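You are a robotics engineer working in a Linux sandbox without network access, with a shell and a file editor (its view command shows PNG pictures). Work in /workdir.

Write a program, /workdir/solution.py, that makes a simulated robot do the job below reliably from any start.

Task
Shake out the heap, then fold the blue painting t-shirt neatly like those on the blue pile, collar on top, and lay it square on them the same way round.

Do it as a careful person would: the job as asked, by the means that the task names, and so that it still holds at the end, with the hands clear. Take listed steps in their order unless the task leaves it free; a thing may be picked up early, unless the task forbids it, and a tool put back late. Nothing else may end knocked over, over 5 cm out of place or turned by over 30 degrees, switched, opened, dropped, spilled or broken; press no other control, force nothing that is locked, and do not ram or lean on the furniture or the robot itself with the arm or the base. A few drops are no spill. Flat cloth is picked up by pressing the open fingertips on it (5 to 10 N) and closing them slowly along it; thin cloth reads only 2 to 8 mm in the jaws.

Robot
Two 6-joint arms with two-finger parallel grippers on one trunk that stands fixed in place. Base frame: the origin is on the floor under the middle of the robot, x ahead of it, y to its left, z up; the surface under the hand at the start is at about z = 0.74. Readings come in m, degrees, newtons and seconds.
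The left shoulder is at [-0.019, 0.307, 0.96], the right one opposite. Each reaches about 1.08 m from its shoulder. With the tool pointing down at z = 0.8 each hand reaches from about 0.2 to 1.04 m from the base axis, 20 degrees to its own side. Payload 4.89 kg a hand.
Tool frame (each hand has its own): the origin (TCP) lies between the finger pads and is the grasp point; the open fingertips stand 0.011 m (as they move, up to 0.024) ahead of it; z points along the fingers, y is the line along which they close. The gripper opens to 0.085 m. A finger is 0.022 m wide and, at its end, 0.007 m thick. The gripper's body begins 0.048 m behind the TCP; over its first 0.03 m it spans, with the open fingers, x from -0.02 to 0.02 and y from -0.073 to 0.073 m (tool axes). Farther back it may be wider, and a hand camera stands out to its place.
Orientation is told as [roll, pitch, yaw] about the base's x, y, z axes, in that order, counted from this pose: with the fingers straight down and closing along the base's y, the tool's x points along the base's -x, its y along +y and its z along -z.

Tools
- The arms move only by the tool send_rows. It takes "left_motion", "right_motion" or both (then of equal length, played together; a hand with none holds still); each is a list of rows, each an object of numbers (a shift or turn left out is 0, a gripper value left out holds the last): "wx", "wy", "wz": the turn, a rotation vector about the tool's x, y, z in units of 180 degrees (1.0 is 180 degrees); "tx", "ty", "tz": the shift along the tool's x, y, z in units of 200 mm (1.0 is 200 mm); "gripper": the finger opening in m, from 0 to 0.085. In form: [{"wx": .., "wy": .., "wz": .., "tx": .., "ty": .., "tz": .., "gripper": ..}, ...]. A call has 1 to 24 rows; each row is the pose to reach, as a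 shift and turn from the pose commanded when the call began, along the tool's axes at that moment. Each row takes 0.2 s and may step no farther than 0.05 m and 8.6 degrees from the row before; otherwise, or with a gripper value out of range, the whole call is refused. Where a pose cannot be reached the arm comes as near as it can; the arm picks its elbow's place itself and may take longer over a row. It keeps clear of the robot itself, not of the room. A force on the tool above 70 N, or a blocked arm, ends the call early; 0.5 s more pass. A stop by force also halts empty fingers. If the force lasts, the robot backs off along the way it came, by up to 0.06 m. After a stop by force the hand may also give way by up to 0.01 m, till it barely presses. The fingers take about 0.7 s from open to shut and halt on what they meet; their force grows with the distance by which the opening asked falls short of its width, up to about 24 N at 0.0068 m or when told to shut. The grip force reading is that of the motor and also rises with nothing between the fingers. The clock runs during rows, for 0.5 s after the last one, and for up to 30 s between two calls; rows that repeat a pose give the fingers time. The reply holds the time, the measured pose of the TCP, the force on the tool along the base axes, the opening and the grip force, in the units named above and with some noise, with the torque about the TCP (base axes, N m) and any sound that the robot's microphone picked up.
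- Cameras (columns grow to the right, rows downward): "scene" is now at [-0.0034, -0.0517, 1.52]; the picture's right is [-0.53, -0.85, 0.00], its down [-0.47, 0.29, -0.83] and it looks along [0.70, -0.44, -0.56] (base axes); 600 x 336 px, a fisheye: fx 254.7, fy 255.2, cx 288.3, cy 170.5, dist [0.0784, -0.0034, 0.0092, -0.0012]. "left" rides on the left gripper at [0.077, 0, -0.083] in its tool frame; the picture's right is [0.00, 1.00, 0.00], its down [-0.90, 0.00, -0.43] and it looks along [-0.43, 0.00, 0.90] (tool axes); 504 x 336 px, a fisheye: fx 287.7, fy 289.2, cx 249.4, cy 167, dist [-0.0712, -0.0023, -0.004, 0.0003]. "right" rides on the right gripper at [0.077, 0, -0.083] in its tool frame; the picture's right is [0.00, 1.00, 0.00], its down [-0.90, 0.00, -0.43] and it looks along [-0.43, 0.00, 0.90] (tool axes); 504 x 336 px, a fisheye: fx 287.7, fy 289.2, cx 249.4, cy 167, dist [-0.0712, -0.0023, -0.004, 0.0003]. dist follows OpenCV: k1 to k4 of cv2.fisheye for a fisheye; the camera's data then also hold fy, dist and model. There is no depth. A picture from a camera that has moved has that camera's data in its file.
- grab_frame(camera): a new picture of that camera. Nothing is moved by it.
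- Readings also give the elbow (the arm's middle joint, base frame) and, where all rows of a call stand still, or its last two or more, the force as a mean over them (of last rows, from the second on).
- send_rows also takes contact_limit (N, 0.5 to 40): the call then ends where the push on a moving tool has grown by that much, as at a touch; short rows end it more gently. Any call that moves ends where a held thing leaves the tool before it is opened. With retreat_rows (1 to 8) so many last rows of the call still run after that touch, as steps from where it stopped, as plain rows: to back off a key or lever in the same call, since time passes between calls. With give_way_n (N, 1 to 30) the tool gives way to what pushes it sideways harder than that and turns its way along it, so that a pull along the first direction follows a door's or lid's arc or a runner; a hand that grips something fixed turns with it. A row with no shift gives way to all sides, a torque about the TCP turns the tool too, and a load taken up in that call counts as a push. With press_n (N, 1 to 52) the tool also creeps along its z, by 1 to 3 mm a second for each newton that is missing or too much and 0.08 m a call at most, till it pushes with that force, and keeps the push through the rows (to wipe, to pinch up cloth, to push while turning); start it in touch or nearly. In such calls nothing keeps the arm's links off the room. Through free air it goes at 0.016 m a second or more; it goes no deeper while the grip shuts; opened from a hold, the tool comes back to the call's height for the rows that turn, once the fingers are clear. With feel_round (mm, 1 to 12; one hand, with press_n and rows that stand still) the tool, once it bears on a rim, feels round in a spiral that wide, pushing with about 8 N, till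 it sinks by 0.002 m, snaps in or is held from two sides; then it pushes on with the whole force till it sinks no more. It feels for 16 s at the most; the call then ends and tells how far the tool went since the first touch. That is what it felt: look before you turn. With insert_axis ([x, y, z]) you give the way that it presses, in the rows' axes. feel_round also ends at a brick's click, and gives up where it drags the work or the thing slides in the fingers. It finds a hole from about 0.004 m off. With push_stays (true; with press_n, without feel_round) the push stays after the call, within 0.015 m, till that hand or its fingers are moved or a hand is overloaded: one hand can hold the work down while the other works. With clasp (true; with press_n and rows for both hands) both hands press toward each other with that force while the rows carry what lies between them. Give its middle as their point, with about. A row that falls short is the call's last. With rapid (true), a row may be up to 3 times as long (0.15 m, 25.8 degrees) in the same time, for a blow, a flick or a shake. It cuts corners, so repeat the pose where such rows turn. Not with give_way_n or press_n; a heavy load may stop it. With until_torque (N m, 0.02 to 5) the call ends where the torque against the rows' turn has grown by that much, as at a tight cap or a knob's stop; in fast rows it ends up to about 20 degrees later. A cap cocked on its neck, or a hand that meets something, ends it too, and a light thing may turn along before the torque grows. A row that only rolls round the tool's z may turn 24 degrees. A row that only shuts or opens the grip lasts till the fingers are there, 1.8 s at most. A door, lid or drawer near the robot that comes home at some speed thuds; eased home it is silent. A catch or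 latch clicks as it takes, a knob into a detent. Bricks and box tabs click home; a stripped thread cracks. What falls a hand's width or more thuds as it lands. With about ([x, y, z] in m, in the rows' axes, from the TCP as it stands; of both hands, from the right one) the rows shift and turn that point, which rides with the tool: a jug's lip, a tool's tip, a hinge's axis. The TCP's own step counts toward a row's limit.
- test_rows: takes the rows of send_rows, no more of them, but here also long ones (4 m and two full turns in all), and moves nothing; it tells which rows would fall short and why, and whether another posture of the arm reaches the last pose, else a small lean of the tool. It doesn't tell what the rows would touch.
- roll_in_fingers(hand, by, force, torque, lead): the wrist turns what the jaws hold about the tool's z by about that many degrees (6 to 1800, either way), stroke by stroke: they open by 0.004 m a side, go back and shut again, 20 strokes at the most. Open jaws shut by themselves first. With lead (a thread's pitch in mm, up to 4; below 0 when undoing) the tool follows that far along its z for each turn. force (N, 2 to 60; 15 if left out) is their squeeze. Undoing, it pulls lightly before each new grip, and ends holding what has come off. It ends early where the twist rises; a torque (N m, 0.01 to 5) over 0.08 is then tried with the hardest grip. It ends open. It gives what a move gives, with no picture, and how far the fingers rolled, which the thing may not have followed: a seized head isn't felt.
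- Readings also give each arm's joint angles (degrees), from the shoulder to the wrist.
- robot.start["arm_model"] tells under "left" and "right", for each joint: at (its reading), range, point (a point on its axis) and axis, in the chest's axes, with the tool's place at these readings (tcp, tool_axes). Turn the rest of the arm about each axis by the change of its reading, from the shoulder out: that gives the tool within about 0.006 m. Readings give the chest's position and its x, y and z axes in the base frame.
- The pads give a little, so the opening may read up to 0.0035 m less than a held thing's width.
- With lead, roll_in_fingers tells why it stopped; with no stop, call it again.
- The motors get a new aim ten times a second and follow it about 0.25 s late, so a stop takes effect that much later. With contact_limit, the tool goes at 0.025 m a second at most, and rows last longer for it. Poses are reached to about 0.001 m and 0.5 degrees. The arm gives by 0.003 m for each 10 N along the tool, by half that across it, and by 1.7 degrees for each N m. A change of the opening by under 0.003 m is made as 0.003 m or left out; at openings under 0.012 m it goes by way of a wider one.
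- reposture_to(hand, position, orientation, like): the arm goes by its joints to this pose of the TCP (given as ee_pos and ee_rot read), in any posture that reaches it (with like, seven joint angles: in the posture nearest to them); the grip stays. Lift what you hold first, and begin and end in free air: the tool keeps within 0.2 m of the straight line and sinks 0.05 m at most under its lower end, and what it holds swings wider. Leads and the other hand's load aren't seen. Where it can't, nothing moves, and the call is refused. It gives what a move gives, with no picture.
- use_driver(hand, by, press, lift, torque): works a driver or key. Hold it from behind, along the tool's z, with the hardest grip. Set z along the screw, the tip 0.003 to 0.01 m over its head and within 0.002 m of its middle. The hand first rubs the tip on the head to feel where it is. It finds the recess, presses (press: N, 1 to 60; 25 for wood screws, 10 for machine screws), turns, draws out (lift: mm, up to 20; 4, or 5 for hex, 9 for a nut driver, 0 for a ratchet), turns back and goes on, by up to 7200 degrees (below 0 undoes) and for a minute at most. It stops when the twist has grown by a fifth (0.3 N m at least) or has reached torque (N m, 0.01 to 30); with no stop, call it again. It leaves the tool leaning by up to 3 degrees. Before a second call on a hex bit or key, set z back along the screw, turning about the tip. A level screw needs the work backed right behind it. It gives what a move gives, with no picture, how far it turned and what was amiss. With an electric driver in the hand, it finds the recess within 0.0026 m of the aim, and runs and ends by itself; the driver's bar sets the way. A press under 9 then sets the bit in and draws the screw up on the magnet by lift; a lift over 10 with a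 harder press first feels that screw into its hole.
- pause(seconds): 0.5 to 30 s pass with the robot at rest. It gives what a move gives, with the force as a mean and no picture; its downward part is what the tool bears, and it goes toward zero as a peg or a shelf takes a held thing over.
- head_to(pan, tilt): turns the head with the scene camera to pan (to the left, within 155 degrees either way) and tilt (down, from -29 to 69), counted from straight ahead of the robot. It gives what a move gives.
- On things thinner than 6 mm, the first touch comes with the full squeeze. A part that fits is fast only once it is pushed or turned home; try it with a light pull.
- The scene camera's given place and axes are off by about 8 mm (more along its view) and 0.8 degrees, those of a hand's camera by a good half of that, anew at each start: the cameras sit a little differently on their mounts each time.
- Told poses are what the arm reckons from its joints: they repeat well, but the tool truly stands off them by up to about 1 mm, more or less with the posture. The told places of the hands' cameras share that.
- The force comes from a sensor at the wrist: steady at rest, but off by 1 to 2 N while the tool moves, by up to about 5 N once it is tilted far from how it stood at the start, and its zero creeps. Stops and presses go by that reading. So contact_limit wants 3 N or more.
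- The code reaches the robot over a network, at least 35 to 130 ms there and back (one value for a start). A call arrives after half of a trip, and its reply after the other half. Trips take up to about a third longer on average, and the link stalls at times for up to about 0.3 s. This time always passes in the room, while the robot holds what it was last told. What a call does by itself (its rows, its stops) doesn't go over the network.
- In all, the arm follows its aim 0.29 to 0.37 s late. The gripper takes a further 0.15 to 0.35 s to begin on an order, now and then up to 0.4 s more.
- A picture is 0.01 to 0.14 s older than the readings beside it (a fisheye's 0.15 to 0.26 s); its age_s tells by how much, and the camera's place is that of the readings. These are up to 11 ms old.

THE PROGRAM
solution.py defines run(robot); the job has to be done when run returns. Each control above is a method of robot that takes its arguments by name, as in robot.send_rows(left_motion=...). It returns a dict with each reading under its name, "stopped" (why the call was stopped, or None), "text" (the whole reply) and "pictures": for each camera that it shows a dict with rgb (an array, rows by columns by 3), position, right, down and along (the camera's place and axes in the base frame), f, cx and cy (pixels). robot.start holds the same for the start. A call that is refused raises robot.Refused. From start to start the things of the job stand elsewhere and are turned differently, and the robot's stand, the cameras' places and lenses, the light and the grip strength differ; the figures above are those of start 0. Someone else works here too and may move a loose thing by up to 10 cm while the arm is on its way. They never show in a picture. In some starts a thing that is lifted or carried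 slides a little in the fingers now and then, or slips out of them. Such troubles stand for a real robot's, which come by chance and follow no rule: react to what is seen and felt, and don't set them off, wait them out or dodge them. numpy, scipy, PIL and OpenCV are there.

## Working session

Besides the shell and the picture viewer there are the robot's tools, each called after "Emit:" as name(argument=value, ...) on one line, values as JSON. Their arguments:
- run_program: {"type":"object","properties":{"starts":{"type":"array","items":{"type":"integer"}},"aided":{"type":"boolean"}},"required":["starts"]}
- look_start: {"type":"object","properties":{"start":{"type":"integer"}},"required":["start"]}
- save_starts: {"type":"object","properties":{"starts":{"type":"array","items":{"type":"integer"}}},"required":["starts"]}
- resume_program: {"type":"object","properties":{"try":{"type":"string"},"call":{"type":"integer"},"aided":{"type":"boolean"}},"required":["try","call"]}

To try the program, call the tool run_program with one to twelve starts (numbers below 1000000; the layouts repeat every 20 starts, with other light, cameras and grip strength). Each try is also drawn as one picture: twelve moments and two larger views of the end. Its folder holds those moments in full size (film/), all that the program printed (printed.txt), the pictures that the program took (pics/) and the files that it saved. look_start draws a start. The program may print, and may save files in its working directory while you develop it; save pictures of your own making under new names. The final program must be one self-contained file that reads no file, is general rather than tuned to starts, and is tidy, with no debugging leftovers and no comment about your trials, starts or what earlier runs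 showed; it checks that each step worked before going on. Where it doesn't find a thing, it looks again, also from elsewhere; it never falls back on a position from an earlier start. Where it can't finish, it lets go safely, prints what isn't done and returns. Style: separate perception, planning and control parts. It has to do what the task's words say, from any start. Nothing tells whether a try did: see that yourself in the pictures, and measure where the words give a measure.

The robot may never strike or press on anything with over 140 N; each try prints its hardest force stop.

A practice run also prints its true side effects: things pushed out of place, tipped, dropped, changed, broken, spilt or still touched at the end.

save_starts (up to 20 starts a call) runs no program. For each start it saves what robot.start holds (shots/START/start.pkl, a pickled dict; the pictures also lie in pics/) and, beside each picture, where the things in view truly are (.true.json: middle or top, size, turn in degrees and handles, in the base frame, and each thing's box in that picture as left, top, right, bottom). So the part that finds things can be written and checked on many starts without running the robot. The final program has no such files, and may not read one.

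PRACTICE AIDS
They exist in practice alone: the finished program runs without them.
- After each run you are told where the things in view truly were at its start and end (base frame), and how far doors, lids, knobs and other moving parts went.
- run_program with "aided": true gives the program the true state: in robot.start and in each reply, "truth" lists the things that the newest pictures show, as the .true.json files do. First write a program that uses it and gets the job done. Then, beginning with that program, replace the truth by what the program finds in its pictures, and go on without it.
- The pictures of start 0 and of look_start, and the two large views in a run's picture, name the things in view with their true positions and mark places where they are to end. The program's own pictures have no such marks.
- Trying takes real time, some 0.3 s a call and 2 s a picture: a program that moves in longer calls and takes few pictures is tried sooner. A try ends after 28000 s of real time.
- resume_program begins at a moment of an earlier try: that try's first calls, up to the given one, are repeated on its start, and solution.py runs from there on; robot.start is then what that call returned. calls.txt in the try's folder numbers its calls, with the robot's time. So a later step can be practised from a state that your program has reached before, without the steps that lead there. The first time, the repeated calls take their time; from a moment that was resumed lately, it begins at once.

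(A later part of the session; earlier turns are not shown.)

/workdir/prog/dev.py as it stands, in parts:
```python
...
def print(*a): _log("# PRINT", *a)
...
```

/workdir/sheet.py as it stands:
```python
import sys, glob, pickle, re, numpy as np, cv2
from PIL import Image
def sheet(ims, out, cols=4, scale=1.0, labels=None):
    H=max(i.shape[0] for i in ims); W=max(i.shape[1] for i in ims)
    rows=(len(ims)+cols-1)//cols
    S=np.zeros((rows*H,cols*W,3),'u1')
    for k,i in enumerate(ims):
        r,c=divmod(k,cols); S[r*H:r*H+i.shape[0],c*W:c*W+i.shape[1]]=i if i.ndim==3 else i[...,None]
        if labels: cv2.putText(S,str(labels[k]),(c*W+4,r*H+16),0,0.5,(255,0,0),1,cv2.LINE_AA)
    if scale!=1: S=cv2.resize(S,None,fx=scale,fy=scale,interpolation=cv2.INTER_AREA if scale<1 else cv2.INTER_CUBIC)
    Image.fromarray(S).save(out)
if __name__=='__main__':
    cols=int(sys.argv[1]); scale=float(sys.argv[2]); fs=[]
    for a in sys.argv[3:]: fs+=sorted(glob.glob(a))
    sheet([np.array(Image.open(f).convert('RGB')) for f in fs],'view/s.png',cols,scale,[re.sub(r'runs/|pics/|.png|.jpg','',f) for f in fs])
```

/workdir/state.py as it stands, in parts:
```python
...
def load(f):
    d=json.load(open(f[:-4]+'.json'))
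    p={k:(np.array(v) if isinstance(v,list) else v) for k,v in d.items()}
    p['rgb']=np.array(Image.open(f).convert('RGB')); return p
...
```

```bash
cd /workdir; python - <<'EOF'
import glob, numpy as np
from state import load
from sheet import sheet
fs=[f for f in sorted(glob.glob('runs/030_start817/pics/*_right.png'))]
print(len(fs))
P=[load(f) for f in fs]
sheet([p['rgb'] for p in P[8:32]],'view/s2.png',6,0.5,[f[-13:-10] for f in fs[8:32]])
sheet([p['rgb'][:260,80:420] for p in P[32:]],'view/s3.png',10,0.48,[f[-13:-10] for f in fs[32:]])
EOF
```

```text
100
```

View /workdir/view/s2.png

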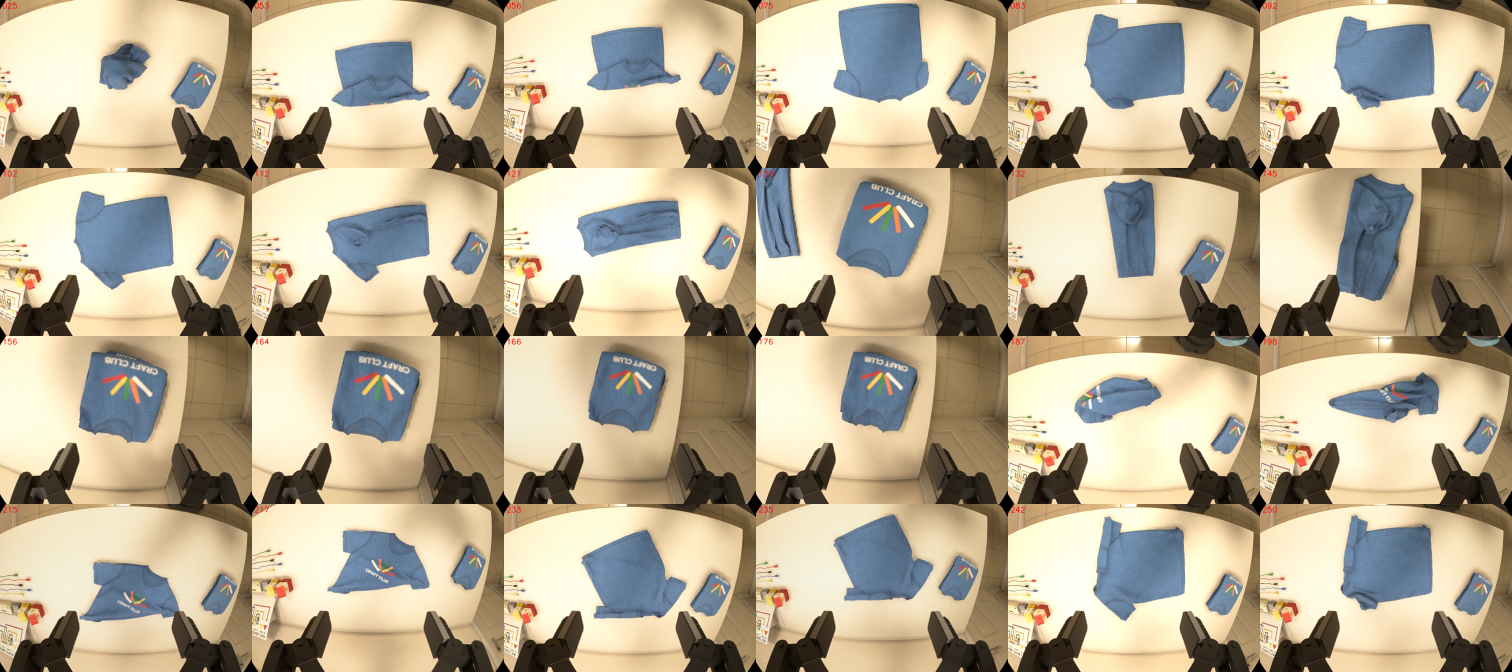

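View /workdir/view/s3.png

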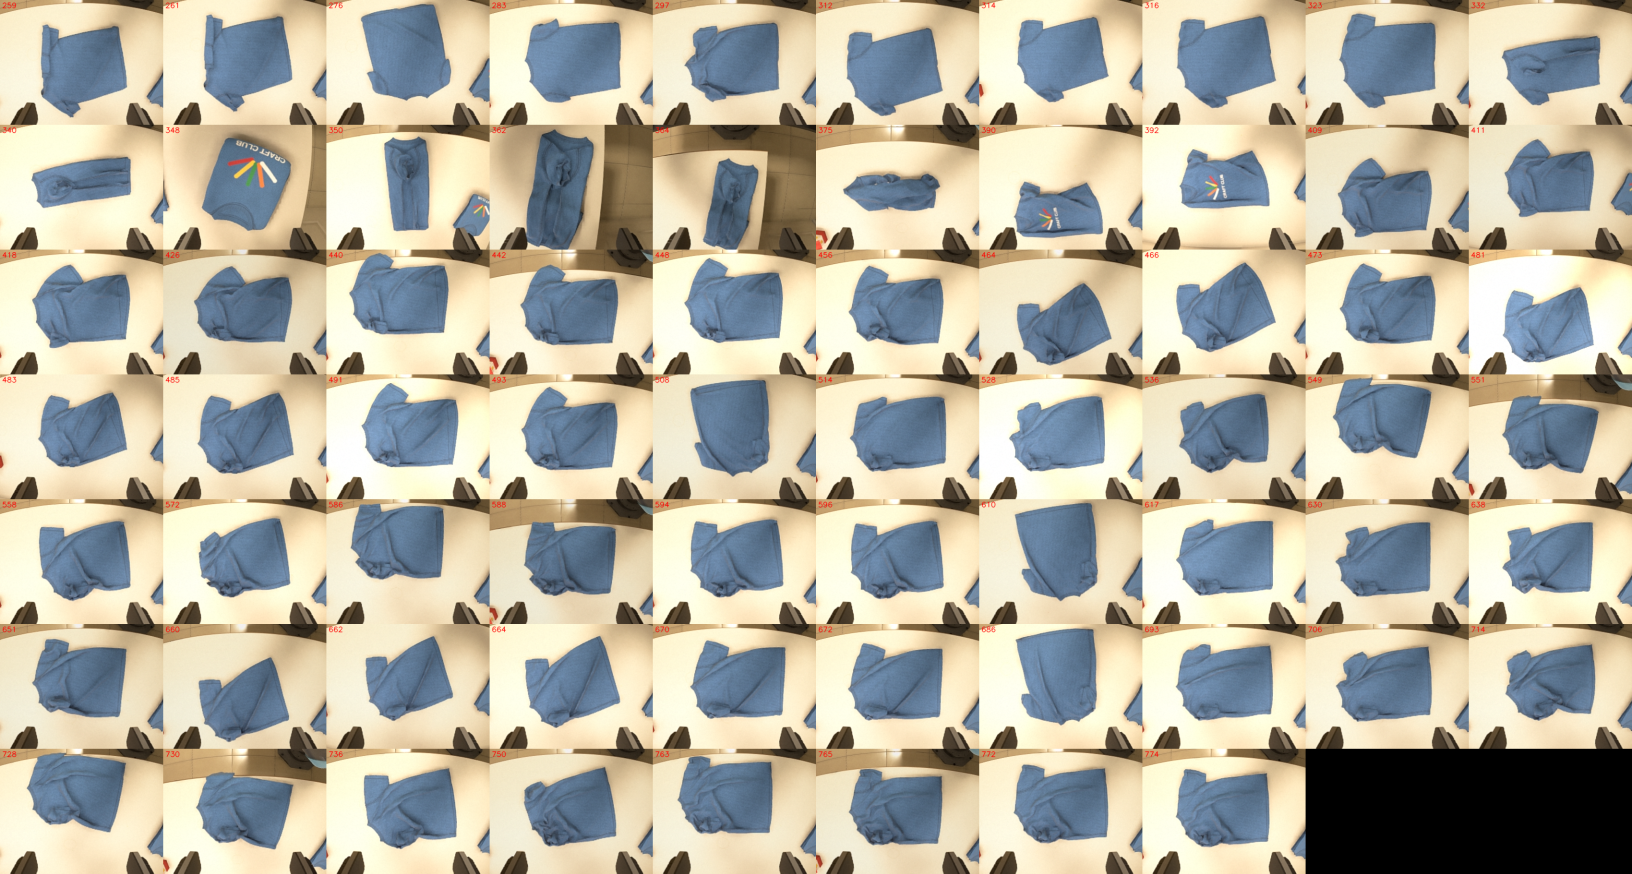

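```bash
cd /workdir && cat fin.py && python fin.py 030 2>&1 | tail -40
```

```text
"""fin.py RUN : end packages of a final-build run, from pics/ only"""
import sys, glob, json, numpy as np, cv2
from PIL import Image
import solution as S
from sheet import sheet
def load(f):
    d=json.load(open(f[:-4]+'.json'))
    p={k:(np.array(v) if isinstance(v,list) else v) for k,v in d.items()}
    p['rgb']=np.array(Image.open(f).convert('RGB')); return p
ims=[];L=[]
for run in sys.argv[1:]:
  for d in sorted(glob.glob(f'runs/{run}_start*'),key=lambda d:int(d.split('start')[1])):
    k=int(d.split('start')[1])
    fs=[f for f in sorted(glob.glob(d+'/pics/*_right.png')) if not f.endswith('000_right.png')]
    P=[load(f) for f in fs]
    while True:
        patches=S.find_patches(S.Camera(P[0]),0.03); pr=max(patches,key=lambda p:p.printed.sum(),default=None)
        if pr is not None and pr.printed.sum()>=100 and pr.centre[1]>-0.22 and P[0]['position'][2]>1.3 and abs(P[1]['position'][2]-P[0]['position'][2])>0.1: break
        P=P[1:]
    mark=S.CHART[pr.printed].mean(0); h=0.042
    m=S.calibrate(P[1:6],mark,h)
    def pile_of(p):
        c=S.Camera(p,m); pa=min(S.find_patches(c,h),key=lambda q:np.linalg.norm(q.centre-pr.centre))
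        return S.measure_folded(pa,S.heading_of(pa.centre-S.CHART[pa.printed].mean(0)),h),c
    pile,c0=pile_of(P[6])
    c=S.Camera(P[-1],m)
    pa=S.find_patches(c,h+0.016)[0]
    pk=S.measure_folded(pa,pile.frame.heading,h+0.022)
    placed=S.find_on_pile(c0,pile,c)
    u,v=pile.frame.local(pa.outline)
    T=(0.189,0.229)
    pu,pv=pk.frame.local(pa.outline)
    print(k,'pile %.3f x %.3f'%tuple(pile.size),'package %.3f x %.3f'%(pk.width,pk.length),
          'edges vs pile L %+.3f R %+.3f far %+.3f near %+.3f'%(u.max()-T[0]/2,-u.min()-T[0]/2,v.max()-T[1]/2,-v.min()-T[1]/2),
          'sticks out %.3f'%(np.abs(pu).max()-pk.width/2),'print off %+.3f %+.3f turn %+.0f'%(*pile.frame.local(placed.origin),placed.heading-pile.frame.heading),'fill %.2f'%pk.fill)
    g=np.arange(-0.15,0.15,0.0009)
    im=c.colours(pile.frame.grid(-g,-g),h+0.016)[0]; im=(im*150/np.median(im[130:200,130:200,2])).clip(0,255).astype(np.uint8).copy()
    f=lambda u,v:(int((0.15-u)/0.0009),int((0.15-v)/0.0009))
    cv2.rectangle(im,f(0.0945,0.1145),f(-0.0945,-0.1145),(255,0,0),1); ims.append(im); L.append(k)
sheet(ims,'view/s.png',4,1,L)
800 pile 0.186 x 0.226 package 0.182 x 0.218 edges vs pile L -0.001 R +0.001 far -0.006 near -0.006 sticks out 0.004 print off +0.002 +0.006 turn +2 fill 0.94
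802 pile 0.186 x 0.224 package 0.182 x 0.214 edges vs pile L +0.005 R +0.001 far -0.006 near -0.008 sticks out 0.009 print off +0.010 +0.005 turn +4 fill 0.94
804 pile 0.186 x 0.227 package 0.190 x 0.224 edges vs pile L +0.001 R +0.001 far -0.002 near -0.003 sticks out 0.001 print off +0.004 +0.000 turn +4 fill 0.88
805 pile 0.186 x 0.228 package 0.174 x 0.226 edges vs pile L +0.001 R -0.006 far +0.001 near -0.002 sticks out 0.005 print off +0.004 +0.008 turn +4 fill 0.96
806 pile 0.186 x 0.228 package 0.194 x 0.224 edges vs pile L +0.006 R +0.003 far -0.003 near -0.003 sticks out 0.004 print off +0.008 +0.003 turn +0 fill 0.93
808 pile 0.186 x 0.228 package 0.190 x 0.226 edges vs pile L +0.006 R +0.004 far -0.003 near -0.001 sticks out 0.006 print off +0.004 +0.006 turn +0 fill 0.96
809 pile 0.186 x 0.228 package 0.190 x 0.226 edges vs pile L +0.001 R +0.006 far -0.003 near +0.003 sticks out 0.003 print off -0.002 -0.004 turn +2 fill 0.92
813 pile 0.186 x 0.228 package 0.188 x 0.228 edges vs pile L +0.006 R -0.000 far +0.002 near +0.002 sticks out 0.003 print off +0.002 -0.002 turn +8 fill 0.92
814 pile 0.186 x 0.228 package 0.190 x 0.224 edges vs pile L +0.007 R +0.002 far -0.004 near -0.003 sticks out 0.004 print off -0.000 +0.001 turn +2 fill 0.91
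815 pile 0.188 x 0.228 package 0.178 x 0.224 edges vs pile L +0.002 R -0.001 far -0.002 near -0.003 sticks out 0.006 print off +0.004 +0.005 turn +2 fill 0.95
816 pile 0.186 x 0.228 package 0.180 x 0.222 edges vs pile L +0.002 R -0.005 far -0.001 near -0.008 sticks out 0.004 print off +0.004 +0.008 turn +0 fill 0.95
817 pile 0.186 x 0.228 package 0.368 x 0.330 edges vs pile L -0.375 R +0.615 far +0.093 near +0.062 sticks out 0.018 print off -0.024 -0.004 turn +0 fill 0.85
```

```bash
cd /workdir && cat prog/4_job.py
```

```text
# ------------------------------------------------------------------- the job

TAUT = 1.2  # newtons between the hands
MAX_SPAN = 0.56
UNFOLDED_SPAN = 0.42
SETTLING = 0.017  # by how much the strip widens when it is doubled and patted flat
EDGE_BITE = 0.008
CORNER_BITE = 0.014
DRAPE_BITE = 0.008
SLEEVE_LEEWAY = (0.025, 0.036, 0.038, 0.044)  # after each round of spreading

# How long one way is tried before another, and the seconds for the whole job.
MAX_SHAKES = 4
MAX_HEM_SHAKES = 7
MAX_DANGLES = 2
PATIENCE = 4
LAST_RESTART = 900
TIME_LIMIT = 1400


class Job:
    """Each step looks first, checks what the step before has done, and tells which step comes next.

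    The state tells what was last done to the shirt: it is "heaped" as found, "dangled" by one point,
    "shaken" by two corners, "laid" out by its hem, "folded" in part, or "stacked". The loose end is
    the heading in which it trailed when it was put down.
    """

    def __init__(self, robot):
        self.hands = Hands(robot)
        self.eyes = Eyes(robot, self.hands)
        self.misses = self.shakes = self.dangles = self.sleeve_rounds = 0
        self.state = "heaped"
        self.loose_end = None
        self.collar_heading = 0.0
        self.body_width = BODY_WIDTH

    def do(self):
        step = self.survey
        while step is not None:
            if self.hands.reading["time_s"] > TIME_LIMIT or self.misses > 2 * PATIENCE:
                raise Lost("the shirt is not folded and stacked")
            try:
                step = step()
                self.misses = 0
            except Setback as setback:
                print("Trying again:", setback)
                self.misses += 1
                self.put_down()
                if self.misses == PATIENCE and self.eyes.pile is not None:
                    step = self.start_over("that step does not come off")

    @property
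    def bite(self):
        """How far in from an edge to pinch: farther after a miss."""
        return EDGE_BITE + 0.005 * (self.misses % PATIENCE)

    @property
    def strip_width(self):
        return self.eyes.pile.size[0] - SETTLING

    def survey(self):
        self.eyes.survey()
        return self.open_out

    def open_out(self):
        """Shakes the shirt out by two corners, then by its hem, till it lies open and face down."""
        patch = self.eyes.shirt()
        shirt = find_laid(patch, BODY_WIDTH)
        note("open", self.state, shirt and (shirt.width, shirt.length, shirt.face_up, shirt.lies_open))
        if self.state in ("shaken", "laid") and shirt is not None and shirt.lies_open and not shirt.face_up:
            if self.slide(shirt, SIDE_FOLD_FRAME):
                return self.fold_near_side
        corners = corners_of(patch, self.eyes.pile)
        for hold, state in self.holds(patch, shirt, corners):
            if hold is not None and self.misses < PATIENCE:
                self.shake_out(hold)
                self.state = state
                break
        else:
            end = farthest_pair(corners)[0] if self.loose_end is None else foremost(corners, self.loose_end)
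            self.dangle(inside(patch, end, self.bite + 0.004), 0.002)
        return self.open_out

    def holds(self, patch, shirt, corners):
        """Two-handed holds that should open the shirt further, the best first, and the states that they lead to."""
        bite, pair = self.bite + 0.01, farthest_pair(corners)
        note("span of shirt", np.linalg.norm(pair[0] - pair[1]))
        if shirt is not None and self.shakes < MAX_HEM_SHAKES:
            yield plan_hem_hold(patch, shirt.hem_ends(), shirt.face_up, self.bite + 0.008), "laid"
        hem = find_hem_edge(patch) if self.state == "shaken" else None
        note("hem edge", hem and 1)
        if hem is not None:
            yield plan_hem_hold(patch, hem, patch.print_area > SOME_PRINT, bite), "laid"
        if self.state == "heaped":
            yield plan_hold(patch, pair, bite, HEAP_DROP, LAY_ENDS["any"]), "shaken"
        elif self.state == "dangled":
            if np.linalg.norm(pair[0] - pair[1]) > UNFOLDED_SPAN or self.dangles >= MAX_DANGLES:
                yield plan_hold(patch, pair, bite, FULL_DROP, LAY_ENDS["away"]), "shaken"
        elif self.state != "folded" and self.shakes < MAX_SHAKES:
            yield plan_hold(patch, trailing_pair(corners, self.loose_end), bite, FULL_DROP, LAY_ENDS["away"]), "shaken"

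    def dangle(self, grip, height):
        """Lifts the shirt by one point, shakes its folds out and lays it down in a line."""
        hands = self.hands
        lift, stroke = plan_dangle(grip, height)
        hands.pinch({"right": lift["right"][0]}, clearance=0.1)
        hands.go(lift, rest=2)
        hands.shake({"right": lift["right"][-1]})
        hands.go(stroke)
        hands.release()
        self.state, self.loose_end = "dangled", DANGLE_END.heading + 180
        self.shakes, self.dangles = 0, self.dangles + 1
        self.eyes.shirt_place = DANGLE_END.at(0, -0.24)

    def shake_out(self, hold):
        """Lifts the shirt with both hands, draws it taut, shakes it and lays it out on the table."""
        hands, span = self.hands, max(hold.span - 0.04, 0.2)
        hands.pinch(hold.pinch, clearance=0.13 if self.state == "heaped" else 0.08)
        hands.go(hold.lift(span), rest=4)
        hands.move(hold.aloft(span), rest=3)
        slack, tension = hands.tension(hold.line), 0.0
        while span < MAX_SPAN and tension < TAUT:
            span += 0.025
            hands.move(hold.aloft(span), rest=3)
            tension = hands.tension(hold.line) - slack
            note("span", span, tension)
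        span -= np.clip(0.008 * (tension - TAUT), 0, 0.02)
        hands.shake(hold.aloft(span))
        hands.go(hold.stroke(span))
        hands.release()
        self.loose_end = hold.end.heading + 180
        self.shakes, self.dangles, self.sleeve_rounds = self.shakes + 1, 0, 0
        self.eyes.shirt_place = hold.middle_when_laid(span)

    def slide(self, shirt, goal):
        """Slides the shirt to another frame, and tells whether the hands could reach for that."""
        tracks = plan_slide(shirt, goal, self.eyes.pile)
        if tracks is not None:
            self.hands.slide(tracks)
            self.eyes.shirt_place = goal.at(0, FULL_LENGTH / 2)
            self.collar_heading = self.loose_end = goal.heading
        return tracks is not None

    def flat_shirt(self, width):
        """The shirt, if it lies face down at full length and is about that wide."""
        shirt = find_laid(self.eyes.shirt(), width, self.collar_heading + np.arange(-81, 82, 3))
        note("laid", shirt and (1, shirt.frame.origin, shirt.frame.heading, shirt.width, shirt.length))
        if shirt is None or shirt.face_up or shirt.length < FULL_LENGTH - 0.06:
            return None
        return shirt

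    def start_over(self, reason):
        print("Starting over:", reason)
        self.state, self.shakes, self.dangles = "folded", 0, 0
        return self.open_out

    def spread_sleeves(self, shirt, sides):
        """Frees the cuffs of rolled sleeves and draws them out flat."""
        self.sleeve_rounds += 1
        rolled = [side for side in sides if not shirt.shoulder_is_bunched(side)]
        for side in rolled:
            self.hands.carry(plan_sleeve_lift(shirt, side, self.bite + 0.003), clearance=0.08)
        if rolled:
            shirt = Laid(self.eyes.shirt(), shirt.frame)
        for side in sides:
            self.hands.carry(plan_sleeve_pull(shirt, side, self.bite + 0.006), clearance=0.08)

    def fold_near_side(self):
        """Spreads the sleeves, and folds the side that is nearer to the robot onto the shirt's back."""
        shirt = self.flat_shirt(BODY_WIDTH)
        if shirt is None:
            return self.fold_far_side if self.state == "folded" else self.open_out
        if not shirt.lies_at(SIDE_FOLD_FRAME):
            return self.open_out
        rumpled = [side for side in (-1, 1) if not shirt.sleeve_is_flat(side, SLEEVE_LEEWAY[self.sleeve_rounds])]
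        note("sleeves", [shirt.sleeve_tip(side) - shirt.neck for side in (-1, 1)], rumpled, shirt.neck)
        if rumpled and self.sleeve_rounds < len(SLEEVE_LEEWAY) - 1:
            self.spread_sleeves(shirt, rumpled)
            return self.fold_near_side
        if rumpled or abs(shirt.neck[0]) > 0.022:
            return self.start_over("the shoulders do not lie flat")
        self.state, self.body_width = "folded", shirt.width
        half = self.strip_width / 2
        self.hands.carry(plan_side_fold(shirt, -1, -half, shirt.neck[0] - half, self.bite))
        return self.fold_far_side

    def fold_far_side(self):
        """Makes the strip as wide as the pile, and keeps the collar in its middle as far as that allows."""
        width = self.strip_width
        shirt = self.flat_shirt((self.body_width + width) / 2)
        if shirt is None:
            return self.drape
        crease = shirt.crease(-1)
        note("crease", crease, shirt.neck)
        if crease is None or abs(shirt.neck[0] - crease[1] - width / 2) > 0.026:
            return self.start_over("the first side is not folded straight")
        at_neck = np.clip(2 * shirt.neck[0] - crease[1], crease[1] + width - 0.008, crease[1] + width + 0.008)
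        self.hands.carry(plan_side_fold(shirt, 1, crease[0] + width, at_neck, self.bite))
        return self.drape

    def drape(self):
        """Turns the strip to where both hands reach all of it, and lays its lower half on the pile."""
        hands, eyes = self.hands, self.eyes
        strip = self.flat_shirt(self.strip_width)
        if strip is None or not strip.is_neat_strip():
            return self.start_over("the sides are not folded straight")
        if not strip.lies_at(DRAPE_FRAME):
            if not self.slide(strip, DRAPE_FRAME):
                return self.start_over("the hem is out of reach")
            eyes.find_pile(eyes.pile.frame.origin, eyes.pile.height)
            note("pile", eyes.pile.frame.origin, eyes.pile.frame.heading, eyes.pile.width, eyes.pile.length, eyes.pile.height)
            return self.drape
        back, across, forth = plan_drape(strip, eyes.pile, self.bite + DRAPE_BITE)
        hands.pinch({hand: track[0] for hand, track in back.items()})
        hands.go({hand: track[1:] for hand, track in back.items()})
        eyes.shirt_place = eyes.pile.frame.at(0, -0.2)
        hands.shove(across)
        hands.go(forth)
        hands.release()
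        self.loose_end = eyes.pile.frame.heading + 180
        return self.fold_onto_pile

    def fold_onto_pile(self):
        """Folds the upper half over the lower one, which brings the collar and the print on top."""
        hands, eyes = self.hands, self.eyes
        top = Draped(eyes.shirt(0.34, 0.03, 0.008), eyes.pile)
        note("draped", eyes.pile.frame.local(top.frame.origin), wrap(top.frame.heading - eyes.pile.frame.heading - 180), top.sides)
        if not top.in_line:
            return self.start_over("the strip does not lie in line with the pile")
        tracks = plan_last_fold(top, eyes.pile, self.bite + CORNER_BITE)
        hands.gather(tracks, CORNER_JAWS)
        self.state = "stacked"
        try:
            hands.go({hand: track[2:] for hand, track in tracks.items()})
            hands.release()
        except Setback:
            self.put_down()
        return self.smooth if self.state == "stacked" else self.open_out

    def smooth(self):
        """Pats the shirt flat, if it lies front up on the pile."""
        eyes, pile = self.eyes, self.eyes.pile
        placed = find_on_pile(eyes.pile_seen_by, pile, eyes.over_pile(pile.frame.origin, 0.28))
        if placed is not None and self.misses < 2:
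            self.hands.go(plan_pats(pile), gap=PAT_JAWS)
        return self.inspect

    def inspect(self):
        """Ends the job if the shirt lies neat and square on the pile."""
        eyes, pile = self.eyes, self.eyes.pile
        faults = ", ".join(faults_on_pile(eyes.pile_seen_by, pile, eyes.over_pile(pile.frame.origin, 0.28)))
        if not faults:
            return None
        if self.hands.reading["time_s"] > LAST_RESTART:
            raise Lost(f"the shirt is folded, but {faults}")
        self.start_over(faults)
        return self.take_off

    def take_off(self):
        """Lifts the shirt off the pile again, unless enough of it lies on the table to take it by."""
        pile = self.eyes.pile
        camera = self.eyes.over_pile(pile.frame.origin, 0.34)
        if self.misses < 3 and not find_patches(camera, CLOTH_HEIGHT, pile.silhouette(camera)):
            self.dangle(pile.frame.at(0, 0.065 - 0.04 * self.misses), pile.height + PACKAGE_THICKNESS / 2)
        return self.open_out

    def put_down(self):
        """Lets go of the shirt; if it is held high, it is first laid in the middle of the table."""
        hands = self.hands
        spots = {hand: hands.spot(hand) for hand in HANDS if hand in hands.holding and hands.grips_cloth(hand)}
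        hands.holding = set()
        with suppress(Setback):
            if any(at[2] > 0.22 for at in spots.values()):
                hands.move({hand: spots.get(hand, PARKED[hand]) for hand in HANDS}, rapid=True)
                shift = PUT_DOWN_END.origin - next(iter(spots.values()))[:2]
                hands.go({hand: [spot(at[:2] + shift - 0.16 * PUT_DOWN_END.v, max(at[2], 0.4), at[3] + 90),
                                 spot(at[:2] + shift, 0.04, at[3] + 90)] for hand, at in spots.items()})
                self.state, self.loose_end, self.eyes.shirt_place = "folded", PUT_DOWN_END.heading + 180, WORK_PLACE
        with suppress(Setback):
            hands.holding = set(HANDS)
            hands.release()


def run(robot):
    job = Job(robot)
    try:
        job.do()
    except Lost as trouble:
        job.put_down()
        print("Not done:", trouble)
```

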